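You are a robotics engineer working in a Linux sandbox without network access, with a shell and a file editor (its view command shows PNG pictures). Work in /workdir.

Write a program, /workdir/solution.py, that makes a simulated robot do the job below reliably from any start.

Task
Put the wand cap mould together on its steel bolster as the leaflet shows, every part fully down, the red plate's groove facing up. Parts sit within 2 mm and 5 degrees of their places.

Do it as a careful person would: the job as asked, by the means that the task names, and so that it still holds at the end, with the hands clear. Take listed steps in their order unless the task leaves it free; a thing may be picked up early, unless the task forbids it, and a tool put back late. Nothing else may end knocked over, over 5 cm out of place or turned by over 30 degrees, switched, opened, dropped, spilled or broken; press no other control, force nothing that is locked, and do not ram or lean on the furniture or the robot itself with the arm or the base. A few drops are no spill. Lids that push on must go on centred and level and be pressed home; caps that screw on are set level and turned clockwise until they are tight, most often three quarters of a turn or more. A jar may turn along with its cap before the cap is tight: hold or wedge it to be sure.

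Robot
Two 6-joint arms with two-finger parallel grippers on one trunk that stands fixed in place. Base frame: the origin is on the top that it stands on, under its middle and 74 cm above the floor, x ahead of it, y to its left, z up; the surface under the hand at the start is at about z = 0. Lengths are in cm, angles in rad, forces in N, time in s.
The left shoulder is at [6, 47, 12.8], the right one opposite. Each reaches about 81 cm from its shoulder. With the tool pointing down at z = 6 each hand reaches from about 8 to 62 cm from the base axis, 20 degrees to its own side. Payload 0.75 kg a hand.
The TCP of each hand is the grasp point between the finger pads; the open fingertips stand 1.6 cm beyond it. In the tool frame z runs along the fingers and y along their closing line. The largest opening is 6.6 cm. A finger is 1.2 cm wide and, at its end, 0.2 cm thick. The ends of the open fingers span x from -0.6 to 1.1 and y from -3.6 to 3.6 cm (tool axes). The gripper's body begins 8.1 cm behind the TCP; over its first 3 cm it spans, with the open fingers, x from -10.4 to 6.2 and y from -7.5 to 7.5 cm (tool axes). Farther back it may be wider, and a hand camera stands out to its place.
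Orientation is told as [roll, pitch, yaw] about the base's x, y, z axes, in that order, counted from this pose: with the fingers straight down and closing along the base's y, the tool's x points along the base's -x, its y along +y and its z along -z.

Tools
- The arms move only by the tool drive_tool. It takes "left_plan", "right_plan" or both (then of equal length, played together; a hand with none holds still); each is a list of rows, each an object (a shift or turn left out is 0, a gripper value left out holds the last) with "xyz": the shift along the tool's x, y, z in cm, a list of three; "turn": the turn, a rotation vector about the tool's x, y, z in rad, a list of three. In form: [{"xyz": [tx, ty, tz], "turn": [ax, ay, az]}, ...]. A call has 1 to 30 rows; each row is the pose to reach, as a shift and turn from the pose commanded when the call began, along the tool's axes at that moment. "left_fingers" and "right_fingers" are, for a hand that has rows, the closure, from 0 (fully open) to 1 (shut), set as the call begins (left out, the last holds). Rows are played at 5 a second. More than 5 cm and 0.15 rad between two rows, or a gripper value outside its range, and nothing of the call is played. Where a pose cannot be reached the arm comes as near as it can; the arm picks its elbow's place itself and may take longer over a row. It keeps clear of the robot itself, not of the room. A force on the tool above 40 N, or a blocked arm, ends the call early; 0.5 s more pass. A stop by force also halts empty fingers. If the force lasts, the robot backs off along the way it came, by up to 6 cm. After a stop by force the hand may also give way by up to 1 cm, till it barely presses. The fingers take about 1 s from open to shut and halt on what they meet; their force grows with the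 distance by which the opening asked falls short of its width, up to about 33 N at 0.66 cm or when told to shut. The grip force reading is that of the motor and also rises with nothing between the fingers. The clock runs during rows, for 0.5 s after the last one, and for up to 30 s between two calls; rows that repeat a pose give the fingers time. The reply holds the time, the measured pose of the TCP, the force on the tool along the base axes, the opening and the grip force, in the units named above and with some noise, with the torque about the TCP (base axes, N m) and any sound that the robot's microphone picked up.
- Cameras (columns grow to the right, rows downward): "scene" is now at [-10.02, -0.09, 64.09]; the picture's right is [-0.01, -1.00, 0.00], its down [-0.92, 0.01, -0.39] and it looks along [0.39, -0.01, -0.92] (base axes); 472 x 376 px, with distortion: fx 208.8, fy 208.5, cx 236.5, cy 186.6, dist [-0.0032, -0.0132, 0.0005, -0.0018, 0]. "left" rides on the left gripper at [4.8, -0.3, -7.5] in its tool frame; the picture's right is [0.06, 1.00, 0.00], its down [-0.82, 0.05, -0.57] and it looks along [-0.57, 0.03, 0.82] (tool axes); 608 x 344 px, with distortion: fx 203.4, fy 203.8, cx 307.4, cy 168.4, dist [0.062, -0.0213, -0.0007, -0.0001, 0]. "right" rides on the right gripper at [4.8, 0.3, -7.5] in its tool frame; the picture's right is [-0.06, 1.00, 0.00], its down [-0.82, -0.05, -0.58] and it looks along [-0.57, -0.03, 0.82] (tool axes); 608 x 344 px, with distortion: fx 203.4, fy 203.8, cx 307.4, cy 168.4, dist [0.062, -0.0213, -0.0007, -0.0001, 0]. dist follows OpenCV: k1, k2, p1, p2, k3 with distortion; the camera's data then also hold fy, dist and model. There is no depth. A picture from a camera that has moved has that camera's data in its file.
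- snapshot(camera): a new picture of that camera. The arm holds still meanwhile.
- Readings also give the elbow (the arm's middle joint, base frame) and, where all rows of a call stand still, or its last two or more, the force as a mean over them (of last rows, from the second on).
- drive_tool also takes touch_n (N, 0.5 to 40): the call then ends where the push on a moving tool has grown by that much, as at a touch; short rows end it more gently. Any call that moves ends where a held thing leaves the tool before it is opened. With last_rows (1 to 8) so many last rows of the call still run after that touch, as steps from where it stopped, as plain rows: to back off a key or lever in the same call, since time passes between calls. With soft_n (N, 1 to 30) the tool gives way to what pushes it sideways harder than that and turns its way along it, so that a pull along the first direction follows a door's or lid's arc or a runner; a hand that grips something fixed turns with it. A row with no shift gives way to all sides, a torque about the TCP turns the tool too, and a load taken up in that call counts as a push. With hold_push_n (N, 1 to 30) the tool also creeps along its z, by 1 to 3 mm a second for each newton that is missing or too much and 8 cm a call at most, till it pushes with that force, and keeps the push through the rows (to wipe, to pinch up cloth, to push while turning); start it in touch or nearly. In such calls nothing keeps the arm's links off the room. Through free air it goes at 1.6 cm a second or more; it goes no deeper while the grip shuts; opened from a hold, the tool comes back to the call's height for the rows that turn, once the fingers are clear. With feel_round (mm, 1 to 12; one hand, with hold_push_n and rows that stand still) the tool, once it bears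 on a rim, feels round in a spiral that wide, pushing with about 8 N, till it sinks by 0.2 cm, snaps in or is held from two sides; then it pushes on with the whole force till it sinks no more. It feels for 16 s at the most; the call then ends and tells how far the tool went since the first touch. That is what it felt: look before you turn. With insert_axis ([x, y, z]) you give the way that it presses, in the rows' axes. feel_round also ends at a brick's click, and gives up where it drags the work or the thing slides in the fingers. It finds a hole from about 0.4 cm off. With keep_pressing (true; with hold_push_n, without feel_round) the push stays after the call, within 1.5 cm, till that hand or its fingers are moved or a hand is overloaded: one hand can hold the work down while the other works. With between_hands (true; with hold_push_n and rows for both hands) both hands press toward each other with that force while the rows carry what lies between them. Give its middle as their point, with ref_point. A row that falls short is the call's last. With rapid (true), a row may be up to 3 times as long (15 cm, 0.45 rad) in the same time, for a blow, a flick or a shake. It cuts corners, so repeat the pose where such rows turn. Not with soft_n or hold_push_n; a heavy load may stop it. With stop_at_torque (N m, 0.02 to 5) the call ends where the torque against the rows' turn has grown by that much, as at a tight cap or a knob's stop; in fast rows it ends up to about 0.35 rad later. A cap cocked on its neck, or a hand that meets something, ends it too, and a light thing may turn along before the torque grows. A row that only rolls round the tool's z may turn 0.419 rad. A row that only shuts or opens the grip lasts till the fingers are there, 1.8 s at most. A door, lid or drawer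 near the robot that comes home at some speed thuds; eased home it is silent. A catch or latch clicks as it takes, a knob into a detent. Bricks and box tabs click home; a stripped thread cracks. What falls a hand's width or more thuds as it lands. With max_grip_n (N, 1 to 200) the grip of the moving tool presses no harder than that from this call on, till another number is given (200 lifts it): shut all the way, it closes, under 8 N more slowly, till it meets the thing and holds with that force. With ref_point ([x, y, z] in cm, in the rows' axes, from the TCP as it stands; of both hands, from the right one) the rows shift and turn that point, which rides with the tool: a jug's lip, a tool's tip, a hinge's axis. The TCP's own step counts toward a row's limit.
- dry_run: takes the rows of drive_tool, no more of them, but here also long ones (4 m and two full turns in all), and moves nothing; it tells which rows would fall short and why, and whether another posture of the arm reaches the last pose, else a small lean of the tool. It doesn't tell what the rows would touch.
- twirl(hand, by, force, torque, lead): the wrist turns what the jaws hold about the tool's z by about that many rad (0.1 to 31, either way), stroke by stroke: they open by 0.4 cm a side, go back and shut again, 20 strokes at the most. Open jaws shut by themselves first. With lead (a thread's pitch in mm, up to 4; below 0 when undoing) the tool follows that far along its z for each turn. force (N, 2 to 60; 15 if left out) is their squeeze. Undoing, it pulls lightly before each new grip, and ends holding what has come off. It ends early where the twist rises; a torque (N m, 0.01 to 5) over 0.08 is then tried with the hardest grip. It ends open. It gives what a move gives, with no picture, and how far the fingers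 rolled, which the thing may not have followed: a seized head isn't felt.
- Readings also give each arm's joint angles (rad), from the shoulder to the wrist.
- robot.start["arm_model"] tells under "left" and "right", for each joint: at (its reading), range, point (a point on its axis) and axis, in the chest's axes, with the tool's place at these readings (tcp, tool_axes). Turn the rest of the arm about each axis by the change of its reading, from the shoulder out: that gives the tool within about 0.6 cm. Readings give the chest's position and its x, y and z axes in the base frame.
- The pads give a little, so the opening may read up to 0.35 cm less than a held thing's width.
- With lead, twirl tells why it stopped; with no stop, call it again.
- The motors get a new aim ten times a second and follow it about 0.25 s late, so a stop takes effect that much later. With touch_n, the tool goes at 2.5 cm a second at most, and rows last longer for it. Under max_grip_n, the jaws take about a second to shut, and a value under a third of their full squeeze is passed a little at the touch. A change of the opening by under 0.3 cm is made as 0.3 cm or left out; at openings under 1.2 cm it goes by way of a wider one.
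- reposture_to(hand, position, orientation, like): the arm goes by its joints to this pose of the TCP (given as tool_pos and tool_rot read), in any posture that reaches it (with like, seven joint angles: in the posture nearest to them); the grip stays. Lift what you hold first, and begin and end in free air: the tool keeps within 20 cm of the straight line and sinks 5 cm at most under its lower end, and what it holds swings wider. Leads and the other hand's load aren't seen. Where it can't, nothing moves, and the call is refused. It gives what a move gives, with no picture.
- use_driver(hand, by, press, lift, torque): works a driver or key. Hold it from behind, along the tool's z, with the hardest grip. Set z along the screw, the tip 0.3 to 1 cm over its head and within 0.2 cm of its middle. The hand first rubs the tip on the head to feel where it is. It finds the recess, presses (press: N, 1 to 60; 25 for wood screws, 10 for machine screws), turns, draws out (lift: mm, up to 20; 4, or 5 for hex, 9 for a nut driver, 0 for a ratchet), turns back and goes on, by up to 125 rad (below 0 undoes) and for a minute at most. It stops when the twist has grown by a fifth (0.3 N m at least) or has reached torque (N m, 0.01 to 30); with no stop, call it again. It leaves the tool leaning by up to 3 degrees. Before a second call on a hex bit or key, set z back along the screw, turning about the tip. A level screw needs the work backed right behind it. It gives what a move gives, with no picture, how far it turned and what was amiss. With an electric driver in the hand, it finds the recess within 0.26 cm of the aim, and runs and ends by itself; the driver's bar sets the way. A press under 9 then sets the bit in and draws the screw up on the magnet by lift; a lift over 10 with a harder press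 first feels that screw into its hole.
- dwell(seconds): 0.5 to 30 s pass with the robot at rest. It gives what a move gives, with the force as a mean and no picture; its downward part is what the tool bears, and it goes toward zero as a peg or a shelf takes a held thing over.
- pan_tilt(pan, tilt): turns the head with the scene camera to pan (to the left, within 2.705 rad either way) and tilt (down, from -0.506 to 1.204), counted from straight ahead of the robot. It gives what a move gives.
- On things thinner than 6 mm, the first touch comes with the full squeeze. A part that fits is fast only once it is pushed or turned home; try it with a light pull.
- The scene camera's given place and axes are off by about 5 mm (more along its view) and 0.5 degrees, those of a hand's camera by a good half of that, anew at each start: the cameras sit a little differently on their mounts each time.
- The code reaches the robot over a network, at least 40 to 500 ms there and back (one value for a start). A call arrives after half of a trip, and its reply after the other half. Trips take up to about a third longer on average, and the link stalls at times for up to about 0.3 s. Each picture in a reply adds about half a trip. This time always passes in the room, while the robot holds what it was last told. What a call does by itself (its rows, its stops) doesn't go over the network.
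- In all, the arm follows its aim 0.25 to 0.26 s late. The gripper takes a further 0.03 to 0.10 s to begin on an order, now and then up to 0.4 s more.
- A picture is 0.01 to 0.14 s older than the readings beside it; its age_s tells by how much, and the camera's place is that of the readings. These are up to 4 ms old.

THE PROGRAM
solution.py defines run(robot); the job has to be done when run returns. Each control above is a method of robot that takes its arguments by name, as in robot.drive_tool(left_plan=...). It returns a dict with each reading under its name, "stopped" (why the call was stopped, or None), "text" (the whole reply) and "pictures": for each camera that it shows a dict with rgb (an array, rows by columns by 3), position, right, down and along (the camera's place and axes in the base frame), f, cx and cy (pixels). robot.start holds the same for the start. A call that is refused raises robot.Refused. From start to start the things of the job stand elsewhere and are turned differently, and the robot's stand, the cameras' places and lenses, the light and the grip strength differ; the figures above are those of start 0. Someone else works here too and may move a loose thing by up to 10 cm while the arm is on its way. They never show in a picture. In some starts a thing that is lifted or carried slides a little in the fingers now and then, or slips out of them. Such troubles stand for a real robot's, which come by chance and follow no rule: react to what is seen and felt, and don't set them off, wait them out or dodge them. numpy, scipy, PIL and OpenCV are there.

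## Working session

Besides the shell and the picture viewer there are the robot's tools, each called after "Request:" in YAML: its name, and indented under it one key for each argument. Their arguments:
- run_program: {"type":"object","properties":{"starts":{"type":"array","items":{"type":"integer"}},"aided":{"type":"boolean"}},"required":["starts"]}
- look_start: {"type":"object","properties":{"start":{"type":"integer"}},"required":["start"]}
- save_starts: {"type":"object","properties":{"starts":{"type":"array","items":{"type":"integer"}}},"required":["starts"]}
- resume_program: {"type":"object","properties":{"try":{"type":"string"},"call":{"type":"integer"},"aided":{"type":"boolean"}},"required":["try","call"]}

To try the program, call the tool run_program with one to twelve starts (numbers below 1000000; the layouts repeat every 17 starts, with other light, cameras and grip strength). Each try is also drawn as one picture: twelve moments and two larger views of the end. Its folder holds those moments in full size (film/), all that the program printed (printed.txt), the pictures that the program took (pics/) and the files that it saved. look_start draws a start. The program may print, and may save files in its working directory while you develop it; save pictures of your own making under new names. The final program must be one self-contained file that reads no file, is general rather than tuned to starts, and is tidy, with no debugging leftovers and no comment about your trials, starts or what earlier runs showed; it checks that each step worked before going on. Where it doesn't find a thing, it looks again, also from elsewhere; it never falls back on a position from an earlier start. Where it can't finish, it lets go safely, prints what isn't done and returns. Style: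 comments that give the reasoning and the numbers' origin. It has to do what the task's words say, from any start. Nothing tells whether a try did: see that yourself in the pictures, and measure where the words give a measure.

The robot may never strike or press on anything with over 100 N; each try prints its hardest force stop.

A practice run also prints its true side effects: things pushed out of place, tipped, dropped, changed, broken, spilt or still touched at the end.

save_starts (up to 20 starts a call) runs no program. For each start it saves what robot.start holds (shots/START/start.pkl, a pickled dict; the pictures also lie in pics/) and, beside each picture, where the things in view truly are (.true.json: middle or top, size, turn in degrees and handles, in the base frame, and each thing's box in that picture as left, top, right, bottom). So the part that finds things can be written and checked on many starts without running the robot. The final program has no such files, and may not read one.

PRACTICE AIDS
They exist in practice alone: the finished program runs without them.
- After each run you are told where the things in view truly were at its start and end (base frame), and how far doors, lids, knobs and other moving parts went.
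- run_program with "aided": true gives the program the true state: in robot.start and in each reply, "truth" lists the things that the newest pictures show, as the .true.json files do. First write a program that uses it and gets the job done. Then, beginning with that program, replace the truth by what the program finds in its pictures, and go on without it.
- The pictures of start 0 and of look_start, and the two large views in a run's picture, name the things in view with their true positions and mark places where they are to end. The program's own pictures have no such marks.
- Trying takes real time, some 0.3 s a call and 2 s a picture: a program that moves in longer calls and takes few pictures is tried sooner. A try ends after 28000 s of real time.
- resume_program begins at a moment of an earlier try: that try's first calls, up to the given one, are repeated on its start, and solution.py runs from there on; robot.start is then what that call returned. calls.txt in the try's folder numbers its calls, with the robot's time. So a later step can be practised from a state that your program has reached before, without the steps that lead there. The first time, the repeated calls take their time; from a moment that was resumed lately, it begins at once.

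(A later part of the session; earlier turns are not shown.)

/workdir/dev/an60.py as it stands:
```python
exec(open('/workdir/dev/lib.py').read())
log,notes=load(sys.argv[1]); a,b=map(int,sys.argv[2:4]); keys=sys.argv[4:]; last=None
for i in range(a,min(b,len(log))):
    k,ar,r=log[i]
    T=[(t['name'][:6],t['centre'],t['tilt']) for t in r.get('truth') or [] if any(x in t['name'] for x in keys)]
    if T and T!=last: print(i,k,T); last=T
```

View /workdir/view/a.png

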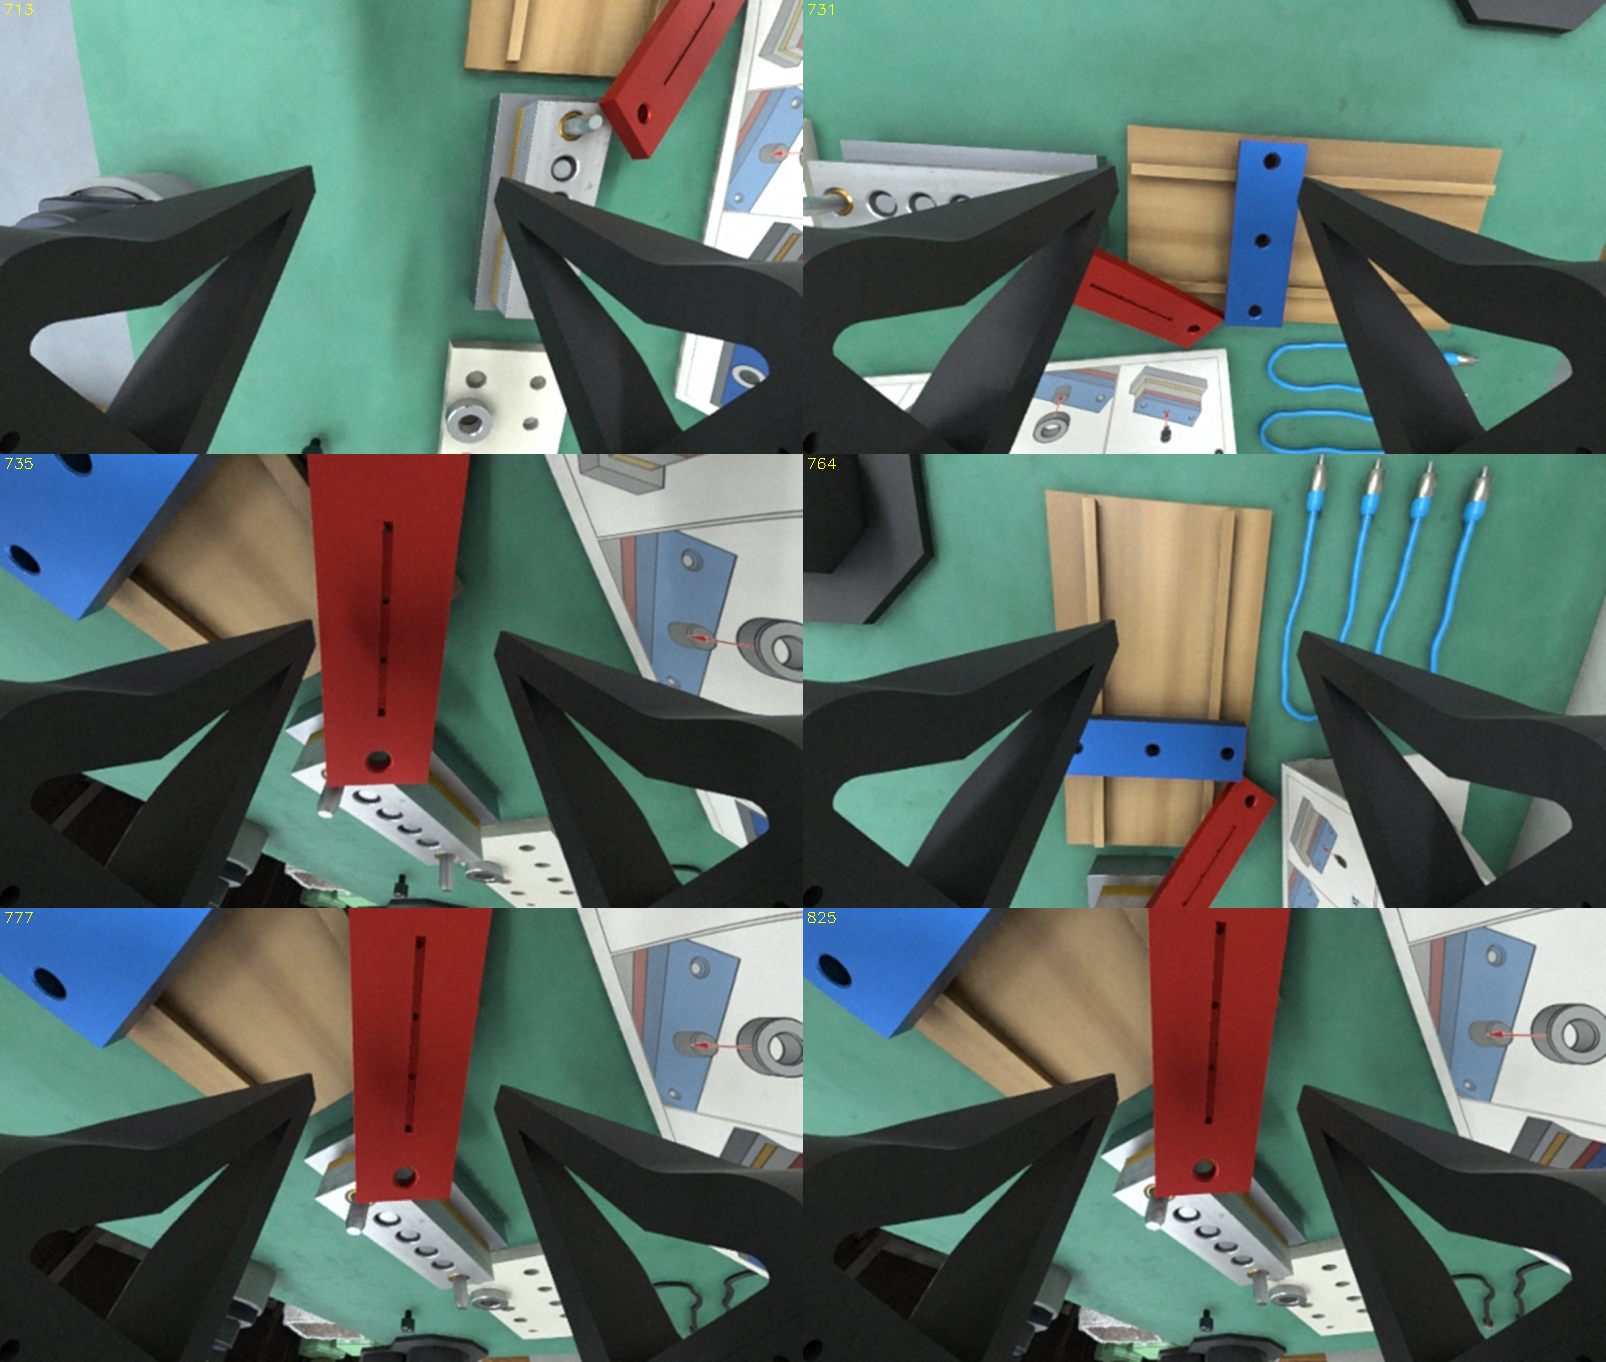

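```bash
cd /workdir && OMP_NUM_THREADS=1 python dev/show.py 024_start74 725 1260 -lower -mould -guess -cal -scan | cut -c1-170 | head -120;  OMP_NUM_THREADS=1 python dev/an60.py 024_start74 725 1260 "sprue bush" | head -60
```

```text
725 fit seat blue plate @[32.23  2.13  6.62]t0 0.95 [ 0.09  0.11  0.02 -0.39  0.05  0.07] 0.75
730 scene
730 plan sprue bush right @[ 21.75 -22.22  -0.01]t0 @[0.3  0.52 3.04]t168
734 fit pre sprue bush @[ 21.76 -22.14  -0.09]t0 0.77 [ 0.01  0.08 -0.08  0.04 -0.    2.53] 1.16
741 reached [-0.01 -0.01  0.04]
742 fit pre sprue bush @[ 21.8  -22.1   -0.15]t0 0.91 [ 0.04  0.04 -0.06  0.04 -0.02  0.  ] 0.97
743 shut sprue bush 2.29
746 trouble the right arm was stopped: stopped in row 21 (right hand): the held thing left the tool; the commanded pose is now the measured one
757 scene
767 plan sprue bush right @[ 20.68 -16.55   1.18]t90 @[-0.86 -0.    1.75]t85
771 fit pre sprue bush @[ 20.6  -16.38   1.14]t90 0.69 [ 0.04 -0.17  0.07 -2.65  0.07 -0.  ] 1.00
778 reached [0.02 0.03 0.  ]
779 fit pre sprue bush @[ 20.6  -16.28   1.19]t90 0.67 [-0.06 -0.1  -0.02 -1.36  0.02 -0.  ] 0.80
780 shut sprue bush 2.26
783 trouble the right arm was stopped: stopped in row 5 (right hand): the held thing left the tool; the commanded pose is now the measured one
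794 scene
801 plan sprue bush right @[ 13.98 -13.33  -0.01]t0 @[ 0.65 -0.26  2.95]t160
804 fit pre sprue bush @[ 14.08 -13.22  -0.07]t0 0.70 [ 0.09  0.12 -0.06  0.01 -0.04 13.44] 1.14
811 reached [-0.01 -0.05 -0.08]
812 fit pre sprue bush @[ 14.2  -13.19   2.82]t180 0.75 [   0.12    0.01    2.89 -178.12   25.08    0.36] 1.06
812 trouble the sprue bush does not lie as it seemed to
815 plan sprue bush right @[ 14.2  -13.19   2.82]t180 @[0.48 0.37 0.87]t40
820 fit pre sprue bush @[ 13.95 -12.97   2.82]t180 0.68 [-0.28 -0.19 -0.    0.04 -0.02  0.06] 0.93
832 reached [0.06 0.04 0.17]
833 fit pre sprue bush @[ 14.08 -12.98   2.95]t180 0.60 [ 0.13 -0.   -0.13  0.03 -0.17 -0.17] 0.69
834 trouble the right arm was stopped: stopped in row 1 (right hand): the force on the tool passed its limit at 43 N (the readings are from after the stop); the commanded
837 plan sprue bush right @[ 14.08 -12.98   2.95]t180 @[0.45 0.24 0.98]t40
840 fit pre sprue bush @[ 15.01 -13.     2.92]t180 0.13 [ 0.93 -0.11  0.02  0.02 -0.01  0.02] 0.13
840 trouble the sprue bush is not where it was
847 scene
865 plan sprue bush right @[ 17.24 -12.79  -0.02]t0 @[0.67 0.21 2.95]t160
868 fit pre sprue bush @[ 16.94 -12.43  -0.04]t0 0.66 [-0.31  0.35 -0.01 -0.02 -0.02 -0.73] 1.00
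875 reached [-0.    0.02  0.06]
876 fit pre sprue bush @[ 16.89 -12.38  -0.06]t0 0.45 [-0.05  0.05 -0.02  0.01 -0.   -0.8 ] 0.87
877 shut sprue bush 2.26
882 fit slid sprue bush @[26.14 -5.04 10.22]t0 0.57 [-0.17  0.03  0.24  0.01 -0.05  0.01]
882 fit grip sprue bush @[26.14 -5.02 10.36]t0 0.48 [-0.1   0.03  0.11  0.01 -0.23  0.01]
895 fit slid sprue bush @[32.46  2.4   7.29]t1 0.27 [-0.09  0.06 -0.17  0.   -0.06 -0.  ]
895 fit grip sprue bush @[32.46  2.39  7.15]t1 0.33 [-0.14  0.06 -0.04 -0.   -0.31 -0.01]
895 lowered sprue bush 0.64 0.10 [1.2999999999999998] @[-0.19  0.11  0.62]t1
899 fit slid sprue bush @[39.84  4.53  9.74]t0 0.32 [-0.35 -0.    0.55  0.01 -0.04  0.  ]
899 fit grip sprue bush @[39.84  4.63 10.3 ]t0 0.24 [-0.07  0.    0.06  0.    0.05 -0.  ]
913 fit slid sprue bush @[32.39  2.38  6.8 ]t2 0.40 [-0.17  0.01  0.2  -0.02  0.01 -0.01]
913 fit grip sprue bush @[32.39  2.38  6.8 ]t2 0.40 [-0.17  0.01  0.2  -0.02  0.01 -0.01]
913 lowered sprue bush 0.49 0.10 [1.2999999999999998] @[-0.19  0.03  0.24]t2
917 fit slid sprue bush @[39.86  4.53  9.89]t0 0.30 [-0.27 -0.    0.44  0.   -0.03  0.  ]
917 fit grip sprue bush @[39.85  4.72 10.39]t0 0.28 [ 0.07  0.    0.04 -0.    0.04 -0.  ]
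930 fit slid sprue bush @[32.43  2.32  7.02]t1 0.36 [-0.18  0.04 -0.06 -0.01 -0.03 -0.  ]
930 fit grip sprue bush @[32.38  2.5   7.02]t1 0.28 [-0.01  0.01  0.02 -0.01  0.05 -0.  ]
930 lowered sprue bush 0.47 0.10 [1.2999999999999998] @[-0.25 -0.1   0.45]t2
934 fit slid sprue bush @[39.78  4.49  9.83]t0 0.18 [-0.37  0.    0.52  0.02  0.01  0.01]
934 fit grip sprue bush @[39.78  4.65 10.41]t0 0.29 [-0.01  0.01  0.03 -0.01 -0.1  -0.  ]
949 fit slid sprue bush @[32.46  2.36  7.1 ]t2 0.38 [-0.14  0.04 -0.16 -0.02 -0.1  -0.01]
949 fit grip sprue bush @[32.45  2.35  6.98]t1 0.37 [-0.18  0.03 -0.04 -0.01 -0.36 -0.  ]
949 lowered sprue bush 0.47 0.10 [1.2999999999999998] @[-0.16  0.21  0.44]t2
953 fit slid sprue bush @[39.74  4.61  9.91]t0 0.27 [-0.38 -0.    0.52  0.01  0.    0.  ]
953 fit grip sprue bush @[39.73  4.7  10.48]t0 0.27 [-0.1  -0.01  0.02  0.02 -0.06  0.01]
967 fit slid sprue bush @[32.49  2.51  7.13]t2 0.38 [-0.05  0.04 -0.21 -0.02 -0.06 -0.02]
967 fit grip sprue bush @[32.44  2.6   6.88]t2 0.35 [-0.05  0.    0.05  0.01 -0.06  0.  ]
967 lowered sprue bush 0.40 0.10 [1.2999999999999998] @[-0.24  0.1   0.33]t2
975 fit seat sprue bush @[32.11  2.18  6.75]t1 0.36 [-0.06  0.01  0.05  0.98  0.02  0.  ] 0.51
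979 fit seat sprue bush @[32.05  2.35  6.65]t5 0.38 [-0.25  0.01 -0.05 -3.67  4.   -0.13] 0.35
982 fit seat sprue bush @[32.    2.09  6.66]t6 0.39 [-0.02 -0.12 -0.04 -5.88 -1.13 -0.73] 0.45
987 scene
1002 plan sprue bush left @[32.34  1.52  8.  ]t0 @[0.09 0.59 3.04]t168
1009 fit pre sprue bush @[32.46  1.74  7.94]t0 0.51 [ 0.12  0.22 -0.05 -0.01 -0.01 -0.9 ] 0.76
1016 reached [-0.   -0.01 -0.11]
1017 fit pre sprue bush @[32.33  1.67  7.94]t0 0.40 [-0.13 -0.07 -0.   -0.03  0.01 -0.02] 0.70
1018 shut sprue bush 2.37
1022 fit slid sprue bush @[39.8   4.35 10.75]t0 0.40 [ 0.32  0.04 -0.27  0.02 -0.02  0.01]
1022 fit grip sprue bush @[39.92  4.47 10.38]t0 0.33 [0.06 0.03 0.05 0.04 0.6  0.01]
1034 fit slid sprue bush @[32.33  1.94  7.92]t1 0.43 [-0.03  0.06 -0.08  0.1  -0.12  0.05]
1034 fit grip sprue bush @[32.33  1.96  7.88]t1 0.39 [-0.04  0.07 -0.04  0.15 -0.2   0.06]
1034 lowered sprue bush 1.19 0.36 [1.2999999999999998] @[ 0.07 -0.27  1.23]t1
1038 fit slid sprue bush @[39.83  4.44 10.51]t0 0.40 [ 0.05  0.04 -0.13  0.01  0.    0.02]
1038 fit grip sprue bush @[39.83  4.44 10.51]t0 0.40 [ 0.05  0.04 -0.13  0.01  0.    0.02]
1049 fit slid sprue bush @[32.55  2.11  7.88]t1 0.36 [-0.12  0.01 -0.01  0.03 -0.09  0.01]
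1049 fit grip sprue bush @[32.53  2.11  7.87]t1 0.33 [-0.1   0.03 -0.    0.11 -0.49  0.04]
1049 lowered sprue bush 1.23 0.49 [1.2999999999999998] @[ 0.17 -0.04  1.21]t1
1053 fit slid sprue bush @[39.85  4.51 10.25]t0 0.38 [-0.06  0.03  0.02  0.06  0.02  0.03]
1053 fit grip sprue bush @[39.85  4.51 10.26]t0 0.40 [-0.05  0.02 -0.    0.04 -0.21  0.02]
1065 fit slid sprue bush @[32.65  2.17  7.86]t1 0.36 [-0.1   0.01  0.    0.04 -0.03  0.01]
1065 fit grip sprue bush @[32.5   1.99  7.72]t1 0.35 [0.09 0.03 0.19 0.02 0.05 0.01]
1065 lowered sprue bush 1.19 0.48 [1.2999999999999998] @[ 0.08 -0.23  1.02]t1
1071 fit slid sprue bush @[24.61 -0.06 10.64]t0 0.42 [ 0.02  0.01 -0.13  0.07 -0.04  0.02]
1071 fit grip sprue bush @[24.61 -0.06 10.64]t0 0.42 [ 0.02  0.01 -0.13  0.07 -0.04  0.02]
1085 fit slid sprue bush @[32.34  2.15  8.36]t1 0.47 [ 0.08 -0.   -0.39  0.   -0.03 -0.  ]
1085 fit grip sprue bush @[32.34  2.15  8.36]t1 0.47 [ 0.08 -0.   -0.39  0.   -0.03 -0.  ]
1085 lowered sprue bush 1.28 0.62 [1.2999999999999998] @[-0.14 -0.01  1.68]t1
1091 fit slid sprue bush @[39.68  4.59 10.37]t0 0.36 [ 0.03  0.04 -0.07  0.15 -0.04  0.05]
1091 fit grip sprue bush @[39.72  4.59 10.33]t0 0.40 [ 0.    0.   -0.03  0.01 -0.06  0.  ]
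1105 fit slid sprue bush @[32.51  2.15  8.23]t1 0.48 [ 0.02  0.03 -0.25  0.02 -0.05  0.02]
1105 fit grip sprue bush @[32.51  2.15  8.23]t1 0.48 [ 0.02  0.03 -0.25  0.02 -0.05  0.02]
1105 lowered sprue bush 1.32 0.65 [1.2999999999999998] @[ 0.14 -0.11  1.57]t1
1109 fit slid sprue bush @[39.86  4.36 10.28]t0 0.34 [ 0.01  0.02 -0.05  0.08  0.01  0.02]
1109 fit grip sprue bush @[39.86  4.37 10.25]t0 0.38 [-0.01  0.02 -0.01  0.14  0.2   0.04]
1120 fit slid sprue bush @[32.54  2.03  8.22]t1 0.47 [ 0.02  0.01 -0.25 -0.03 -0.14 -0.  ]
1120 fit grip sprue bush @[32.56  2.07  7.93]t1 0.47 [-0.07  0.02  0.03  0.11 -0.33  0.03]
1120 lowered sprue bush 1.33 0.65 [1.2999999999999998] @[0.07 0.08 1.29]t1
1124 fit slid sprue bush @[23.02 -4.08  4.58]t0 0.39 [ 0.02  0.02 -0.03  0.12 -0.04  0.03]
1124 fit grip sprue bush @[23.02 -4.07  4.55]t0 0.42 [ 0.01  0.03 -0.01  0.14 -0.13  0.04]
1142 trouble the sprue bush did not go in, and was put down to be gripped anew
1144 plan sprue bush left @[23. -4.  0.]t0 @[0.15 0.58 3.04]t168
1147 fit pre sprue bush @[23.04 -4.13 -0.05]t0 0.36 [ 0.1  -0.09 -0.05  0.03  0.01  4.41] 0.73
1154 reached [ 0.05  0.03 -0.05]
1155 fit pre sprue bush @[22.51 -4.05 -0.12]t0 0.32 [-0.51 -0.16 -0.07  0.02 -0.01 -0.02] 0.34
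1155 trouble the sprue bush is not where it was
1163 scene
1176 plan sprue bush left @[23.66 -3.47 -0.02]t0 @[0.4  0.45 3.04]t168
1183 fit pre sprue bush @[22.88 -3.95 -0.06]t0 0.38 [-0.75 -0.52 -0.03  0.04 -0.01  2.36] 0.66
1183 plan sprue bush left @[22.88 -3.95 -0.06]t0 @[0.41 0.44 3.04]t168
1186 fit pre sprue bush @[23.28 -3.78 -0.05]t0 0.41 [ 0.4   0.18  0.01 -0.02 -0.   -0.03] 0.72
1198 reached [ 0.05  0.12 -0.29]
1199 fit pre sprue bush @[23.53 -4.23 -0.08]t0 0.38 [ 0.25 -0.45 -0.02  0.04  0.02 -0.38] 0.52
1199 trouble the sprue bush is not where it was
1207 scene
1232 plan sprue bush left @[23.78 -3.53 -0.01]t0 @[0.33 0.5  3.04]t168
1239 fit pre sprue bush @[23.52 -3.67 -0.03]t0 0.49 [-0.26 -0.15 -0.01  0.01 -0.02 -0.06] 0.65
1246 reached [ 0.04 -0.05 -0.02]
1247 fit pre sprue bush @[23.74 -4.1  -0.1 ]t0 0.33 [ 0.23 -0.43 -0.07  0.02 -0.02  0.68] 0.50
725 snapshot [('sprue ', [21.8, -22.1, 1.4], 0)]
744 drive_tool [('sprue ', [21.9, -22.0, 4.9], 0)]
746 drive_tool [('sprue ', [19.1, -16.6, 1.2], 90)]
781 drive_tool [('sprue ', [19.1, -16.5, 4.7], 90)]
783 drive_tool [('sprue ', [14.1, -13.3, 1.4], 180)]
834 drive_tool [('sprue ', [13.8, -13.5, 1.4], 180)]
835 drive_tool [('sprue ', [13.7, -13.4, 5.5], 180)]
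836 drive_tool [('sprue ', [17.4, -12.2, 1.1], 64)]
877 drive_tool [('sprue ', [17.3, -12.2, 1.1], 64)]
878 drive_tool [('sprue ', [17.3, -12.1, 4.6], 64)]
880 drive_tool [('sprue ', [24.6, -6.3, 10.9], 66)]
881 drive_tool [('sprue ', [25.9, -5.4, 11.9], 63)]
884 drive_tool [('sprue ', [31.9, 1.9, 11.3], 63)]
886 drive_tool [('sprue ', [31.7, 2.1, 10.6], 63)]
887 drive_tool [('sprue ', [32.0, 1.9, 10.1], 63)]
888 drive_tool [('sprue ', [31.9, 2.0, 9.7], 63)]
889 drive_tool [('sprue ', [32.0, 2.0, 9.4], 63)]
890 drive_tool [('sprue ', [31.9, 2.0, 9.1], 63)]
891 drive_tool [('sprue ', [32.0, 2.1, 9.1], 65)]
892 drive_tool [('sprue ', [32.0, 2.2, 9.0], 68)]
893 drive_tool [('sprue ', [32.0, 2.2, 8.9], 73)]
896 drive_tool [('sprue ', [32.1, 1.9, 11.3], 74)]
897 dry_run [('sprue ', [32.2, 1.9, 11.3], 74)]
898 drive_tool [('sprue ', [39.4, 4.5, 12.2], 74)]
901 drive_tool [('sprue ', [32.1, 2.0, 11.6], 75)]
903 drive_tool [('sprue ', [31.8, 1.9, 10.7], 74)]
904 drive_tool [('sprue ', [31.9, 2.0, 10.3], 75)]
905 drive_tool [('sprue ', [32.0, 1.9, 10.1], 74)]
906 drive_tool [('sprue ', [31.9, 1.9, 9.8], 75)]
907 drive_tool [('sprue ', [31.9, 1.9, 9.7], 75)]
908 drive_tool [('sprue ', [32.1, 1.9, 9.2], 75)]
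909 drive_tool [('sprue ', [32.0, 2.1, 8.9], 74)]
912 drive_tool [('sprue ', [32.0, 2.2, 8.9], 74)]
914 drive_tool [('sprue ', [32.2, 1.9, 11.7], 75)]
915 dry_run [('sprue ', [32.2, 1.9, 11.8], 75)]
916 drive_tool [('sprue ', [39.4, 4.5, 12.3], 75)]
919 drive_tool [('sprue ', [32.0, 1.9, 11.6], 76)]
921 drive_tool [('sprue ', [32.1, 1.9, 10.8], 75)]
922 drive_tool [('sprue ', [32.0, 2.0, 10.4], 76)]
923 drive_tool [('sprue ', [32.0, 2.0, 10.0], 76)]
924 drive_tool [('sprue ', [32.2, 1.8, 9.7], 76)]
925 drive_tool [('sprue ', [32.0, 2.0, 9.3], 75)]
926 drive_tool [('sprue ', [32.0, 2.0, 9.0], 75)]
927 drive_tool [('sprue ', [32.0, 2.1, 8.9], 75)]
931 drive_tool [('sprue ', [32.1, 1.8, 11.8], 76)]
932 dry_run [('sprue ', [32.1, 1.8, 11.9], 76)]
933 drive_tool [('sprue ', [39.3, 4.4, 12.4], 76)]
936 drive_tool [('sprue ', [31.9, 2.0, 11.6], 76)]
938 drive_tool [('sprue ', [31.7, 1.9, 10.8], 76)]
939 drive_tool [('sprue ', [31.7, 1.8, 10.3], 76)]
940 drive_tool [('sprue ', [31.8, 1.7, 10.0], 77)]
941 drive_tool [('sprue ', [31.9, 1.9, 9.9], 76)]
942 drive_tool [('sprue ', [31.7, 1.9, 9.8], 76)]
943 drive_tool [('sprue ', [31.9, 2.0, 9.5], 76)]
944 drive_tool [('sprue ', [31.9, 2.0, 9.3], 76)]
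945 drive_tool [('sprue ', [32.0, 2.0, 9.0], 76)]
946 drive_tool [('sprue ', [32.0, 2.1, 8.9], 75)]
950 drive_tool [('sprue ', [31.6, 2.3, 11.8], 76)]
952 drive_tool [('sprue ', [39.3, 4.6, 12.5], 76)]
955 drive_tool [('sprue ', [32.0, 2.0, 11.8], 76)]
```

```bash
cd /workdir && cat src/p1_shapes.py; OMP_NUM_THREADS=1 python dev/show.py 024_start74 pics 771 779 804 812 820 833 868 876 882 1009 1147 1155
```

```text
# ----------------------------------------------------------------------------------------------
# Shapes.  Each has its origin in the middle of its underside and z up, as it sits in the mould.
# The sizes were measured in close-up pictures of the hand cameras.
# ----------------------------------------------------------------------------------------------

class Solid:
    """A convex body, for telling what hides an edge and how near the hand comes to a thing."""

    def __init__(self, corners):
        self.corners = np.array(corners, float)
        self.hull = ConvexHull(self.corners)
        self.planes = np.unique(self.hull.equations.round(5), axis=0)
        self.middle = self.corners.mean(0)
        self.radius = np.linalg.norm(self.corners - self.middle, axis=1).max()

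    def heights(self, points):
        return points @ self.planes[:, :3].T + self.planes[:, 3]

    def distance(self, points):
        return self.heights(points).max(-1)

    def hides(self, eye, points, margin):
        """Which of the rays from the eye to the points pass through the body, grown by margin."""
        a, b = self.heights(eye) - margin, self.heights(points) - margin
        t = a / (a - b + 1e-12)
        enter = np.where(a > 0, np.where(b > 0, 2, t), 0).max(1)
        leave = np.where((a <= 0) & (b > 0), t, 1).min(1)
        return enter < leave

    def skin(self, pitch):
        """Points on the surface, about pitch apart."""
        points = [self.corners]
        for a, b, c in self.corners[self.hull.simplices]:
            n = int(max(length(a - b), length(b - c), length(c - a)) / pitch * 1.5) + 1
            points.append([(a * i + b * j + c * (n - i - j)) / n
                           for i in range(n + 1) for j in range(n + 1 - i)])
        points = np.vstack(points)
        cells = np.unique(np.round(points / pitch), axis=0, return_index=True)[1]
        return np.vstack([self.corners, points[cells]])


def block(xs, ys, zs):
    return Solid(list(itertools.product(xs, ys, zs)))


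def drum(profile):
    angles = np.arange(16) * math.pi / 8
    return Solid([(r * math.cos(a), r * math.sin(a), z) for r, z in profile for a in angles])


def line(a, b, pitch=0.3):
    """Edge points as rows of position and direction."""
    a, b = np.array(a, float), np.array(b, float)
    n = max(2, round(length(b - a) / pitch))
    return np.c_[a + np.outer((np.arange(n) + 0.5) / n, b - a), np.tile(unit(b - a), (n, 1))]


def circle(x, y, z, r, n=24):
    c, s = np.cos(np.arange(n) * 2 * math.pi / n), np.sin(np.arange(n) * 2 * math.pi / n)
    return np.c_[x + r * c, y + r * s, np.full(n, z), -s, c, np.zeros(n)]


class Slab:
    """A plate or block with holes (x, y, radius of the visible rim, its depth under the top)."""
    round, sunk = False, 0.0

    def __init__(self, name, tone, size, holes=(), mass=0.0, hold=0.0, rails=()):
        self.name, self.tone, self.mass, self.hold = name, tone, mass, hold
        x, y, self.height = size[0] / 2, size[1] / 2, size[2]
        self.width = size[1]
        self.solids = [block((-x, x), (-y, y), (0, self.height))] + [block((-x, x), ys, (0, RAIL_TOP)) for ys in rails]
        self.skin = self.solids[0].skin(0.9)
        self.parts = [(self, np.eye(4), [])]        # all edges lie in the top, so it hides none of them
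        corners = [(-x, -y, self.height), (x, -y, self.height), (x, y, self.height), (-x, y, self.height)]
        self.outline = np.vstack([line(corners[i - 1], corners[i]) for i in range(4)]
                                 + [circle(u, v, self.height - d, r, 16) for u, v, r, d in holes])
        round_about = np.array([(u, v) for u in (-1, -0.6, -0.2, 0.2, 0.6, 1) for v in (-1, -0.5, 0, 0.5, 1)
                                if max(abs(u), abs(v)) == 1])
        self.face, self.outer = (np.c_[round_about * (x + d, y + d), np.full(len(round_about), self.height)] for d in (-0.8, 0.9))

    def edges(self, eye):
        return self.outline


class Turned:
    """A turned part: its outer profile as convex pieces of (radius, height), and its sharp rims.
    A rounded shoulder shows only where it forms the outline.  face is a radius at which its top
    shows its tone; tilts are the ways in which it can rest, in degrees; plain is how well the
    edges of a picture usually agree with its own."""
    round = True

    def __init__(self, name, tone, pieces, rims, face, tilts, plain, mass, hold, shoulder=None, sunk=0.0):
        self.name, self.tone, self.plain, self.mass, self.hold, self.sunk = name, tone, plain, mass, hold, sunk
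        self.width = 2 * max(r for r, z in pieces[-1])
        self.height = pieces[-1][-1][1]
        self.radius = max(r for piece in pieces for r, z in piece)
        self.solids = [drum(piece) for piece in pieces]
        self.skin = np.vstack([solid.skin(0.6) for solid in self.solids])
        self.parts = [(self, np.eye(4), [(solid, np.eye(4)) for solid in self.solids])]
        self.rims = np.vstack([circle(0, 0, z, r, 20 + 4 * round(3 * r)) for r, z in rims])
        self.shoulder = circle(0, 0, shoulder[1], shoulder[0], 32) if shoulder else np.zeros((0, 6))
        self.walls = [(r0, z0, z1) for piece in pieces for (r0, z0), (r1, z1) in zip(piece, piece[1:]) if r0 == r1]
        self.face = circle(0, 0, self.height, face, 12)[:, :3]
        self.rests = [list(self.attitudes(tilt * DEG)) for tilt in tilts]

    def attitudes(self, tilt):
        """Poses at this tilt, in all directions, with the middle over the origin and the lowest
        point at z = 0; each with that lowest point."""
        pose = turn('y', tilt) @ shift(z=-self.height / 2)
        corners = moved(pose, np.vstack([solid.corners for solid in self.solids]))
        foot = corners[corners[:, 2] < corners[:, 2].min() + 0.1].mean(0)
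        count = 1 + int(math.sin(tilt) * max(16, 4.5 * self.height))
        for yaw in np.arange(count) * 2 * math.pi / count:
            lift = lying_at(0, 0, -corners[:, 2].min(), yaw)
            yield lift @ pose, moved(lift, foot)

    def edges(self, eye):
        """The rims, and the lines along which the walls turn away from the eye."""
        rim = self.shoulder[:, :2]
        found, away = [self.rims, self.shoulder[((eye[:2] - rim) * rim).sum(1) < 0]], math.hypot(eye[0], eye[1])
        for r, z0, z1 in self.walls:
            if away > 1.3 * r:
                pitch = 0.15 * length(eye) / away       # foreshortened walls get fewer points
                for side in (-1, 1):
                    a = math.atan2(eye[1], eye[0]) + side * math.acos(r / away)
                    x, y = r * math.cos(a), r * math.sin(a)
                    found.append(line((x, y, z0), (x, y, z1), pitch))
        return np.vstack(found)


class Stack:
    """Shapes that are fitted as one: parts lists each with its place and with what may hide it."""

    def __init__(self, placed):
        self.parts = [(shape, place, [(solid, where) for other, where in placed for solid in other.solids
                                      if where is not place or shape.round]) for shape, place in placed]


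POSTS, CORES = (-6.8, 6.8), (-3.9, -1.3, 1.3, 3.9)      # the holes along the mould's middle line
POCKETS = [(x, y) for y in (3.0, -3.6) for x in (-10.8, -5.6, -0.4, 4.8)]
POCKET_FLOOR, RAIL_TOP = 0.6, 1.6                       # in the rack, and on the plates' board


def row(xs, radius, depth=0.1):
    return [(x, 0, radius, depth) for x in xs]


# A tone is a surface's brightness, red against green and blue against green, as logarithms and
# less those of the mat; so taken, they hardly change with the light or the camera.
STEEL, BRASS, BLACK = (0.35, 0.42, 0.14), (-0.1, 0.6, -0.5), (-0.55, 0.36, 0.2)
BOLSTER = Slab('bolster', (0.1, 0.43, 0.18), (19, 8.4, 2.4), row(POSTS, 0.85) + row(CORES, 1.05))
GOLD = Slab('gold plate', (-0.1, 0.68, -0.83), (16.6, 5.4, 1.0), row(POSTS, 0.66) + row(CORES, 0.84), 0.2, 0.95)
SILVER = Slab('silver plate', STEEL, (16.6, 5.4, 2.2), row(POSTS, 0.98, 0) + row(CORES, 0.87), 0.4, 1.4)
RED = Slab('red plate', (-0.7, 1.62, 0.03), (16.6, 5.4, 1.0), row(POSTS, 0.66), 0.2, 0.95)
BLUE = Slab('blue plate', (-0.42, -0.26, 0.69), (16.6, 5.4, 1.4), row(POSTS, 0.66) + row([0], 0.57), 0.3, 1.05)
RACK = Slab('rack', (0.68, 0.48, 0.09), (29, 13, 1.4),
            [(x, y, 1.06 if y < 0 else 0.95, 0) for x, y in POCKETS] + [(10.1, -3.6, 0.62, 0)])
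BOARD = Slab('board', (0.0, 0.8, -0.25), (33, 18, 0.8), rails=[(-5.9, -4.9), (4.9, 5.9)])
LEAFLET = Slab('leaflet', (0.6, 0.47, 0.12), (42, 29.7, 0.3))
PIN = Turned('core pin', STEEL, [[(1, 0), (1, 1.55)], [(0.8, 1.55), (0.8, 4.3), (0.62, 4.5)]],
             [(1, 0.05), (1, 1.55), (0.8, 1.56), (0.8, 4.3), (0.62, 4.5)], 0.35, (0, 94.5), 0.6, 0.08, 3.3)
PILLAR = Turned('guide pillar', STEEL, [[(0.8, 0), (0.8, 1.45)], [(0.6, 1.45), (0.6, 6.5), (0.39, 7)]],
                [(0.8, 0.05), (0.8, 1.45), (0.6, 1.46), (0.39, 7)], 0.2, (0, 92.3), 0.56, 0.07, 5.3, shoulder=(0.6, 6.5))
BUSH = Turned('guide bush', BRASS, [[(0.85, 0), (0.85, 2.14)]],
              [(0.63, 0.01), (0.85, 0.05), (0.85, 2.13), (0.63, 2.13)], 0.74, (0, 90), 0.76, 0.02, 1.8, sunk=2.2)
SPRUE = Turned('sprue bush', BLACK, [[(0.5, 0), (0.5, 1.3)], [(1.18, 1.3), (1.18, 2.75)]],
               [(0.5, 0.01), (1.18, 1.3), (1.18, 2.73)], 0.85, (0, 90, 180), 0.8, 0.06, 2.25, sunk=1.3)
RING = Turned('locating ring', STEEL, [[(2.36, 0), (2.36, 1.17)]],
              [(2.36, 0.05), (2.35, 1.15), (1.24, 1.15)], 1.8, (0, 16, 32), 0.76, 0.1, 1.0)
KIT = {PILLAR: 2, PIN: 4, GOLD: 1, SILVER: 1, BUSH: 2, RED: 1, BLUE: 1, SPRUE: 1, RING: 1}


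class Thing:
    """One thing in the room, with its pose in the base frame; sure once a hand camera has seen it."""

    def __init__(self, shape, pose, sure=True):
        self.shape, self.pose, self.sure = shape, pose, sure

    def middle(self):
        return moved(self.pose, (0, 0, self.shape.height / 2))

    def bodies(self):
        return [(solid, self.pose) for solid in self.shape.solids]


# The gripper in the tool frame, from the robot's description and from pictures of the fingers.
# A finger's y counts outward from its pad.
OPEN = 6.6
TIP = 1.6
PINCH = np.array([0.42, 0, 0.9])        # the middle of the pads' last 1.5 cm, where things are held
FINGER_TIP = [(0.98, 0.02, 1.6), (-0.11, 0.02, 1.68), (0.96, 0.23, 1.44), (-0.11, 0.23, 1.68),
              (1.95, 0.55, -3.6), (1.95, 2.39, -3.53), (-1.84, 0.5, -3.17), (-1.84, 2.39, -3.2)]
FINGER_ROOT = [(x, y, z) for y in (0.65, 2.8) for x, z in
               ((1.95, -3.6), (2.6, -4.3), (2.9, -5.2), (2.2, -8.1), (-2.7, -8.1), (-2.6, -5.33), (-1.84, -3.2))]
FINGERS = {side: [Solid(np.array(piece) * (1, side, 1)) for piece in (FINGER_TIP, FINGER_ROOT)] for side in (-1, 1)}
PALM = [block((-2.9, 2.4), (-7.5, 7.5), (-11, -8.1)),           # the fingers' rail
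        block((2.4, 6.3), (-2.3, 2.3), (-11, -7.2)),            # the hand camera
        block((-10.4, -2.9), (-2.4, 2.4), (-14, -8.3)),         # the housing opposite to it
        block((-3.5, 3.5), (-3.5, 3.5), (-24, -11))]            # the hand, up to the wrist
FINGER_SKIN = np.vstack([FINGERS[1][0].skin(0.35), FINGERS[1][1].skin(0.8)])
PALM_SKIN = np.vstack([solid.skin(1.1) for solid in PALM])


class FingerEdges:
    """The edges of the open fingers that stand out against the table in the hand's own camera."""
    LINES = [((0.99, 0.29, 1.29), (1.75, 1.96, -2.54)), ((0.43, 0.02, 1.68), (-0.01, 0.02, 1.68)),
             ((-0.2, 0.04, 1.44), (-1.84, 0.5, -3.17)), ((-1.84, 0.5, -3.17), (-2.51, 0.68, -5.11))]

    def __init__(self):
        self.parts = [(self, np.eye(4), [])]

    def edges(self, eye):
        ends = np.array(self.LINES) + (0, OPEN / 2, 0)
        return np.vstack([line(*(pair * (1, side, 1)), 0.15) for pair in ends for side in (-1, 1)])


def finger_bodies(tool, opening):
    return [(solid, tool @ shift(y=side * opening / 2)) for side in FINGERS for solid in FINGERS[side]]


def finger_skin(opening):
    one = FINGER_SKIN + (0, opening / 2, 0)
    return np.vstack([one, one * (1, -1, 1)])


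def clearance(points, bodies):
    """The least distance from the points to the bodies, counted up to 5 cm."""
    least = 5.0
    low, high = points.min(0), points.max(0)
    for solid, pose in bodies:
        middle = moved(pose, solid.middle)
        if length(middle - np.clip(middle, low, high)) - solid.radius < least:
            near = points[((points - middle) ** 2).sum(1) < (solid.radius + max(least, 0)) ** 2]
            if len(near):
                least = min(least, solid.distance(moved(inverse(pose), near)).min())
    return least
```

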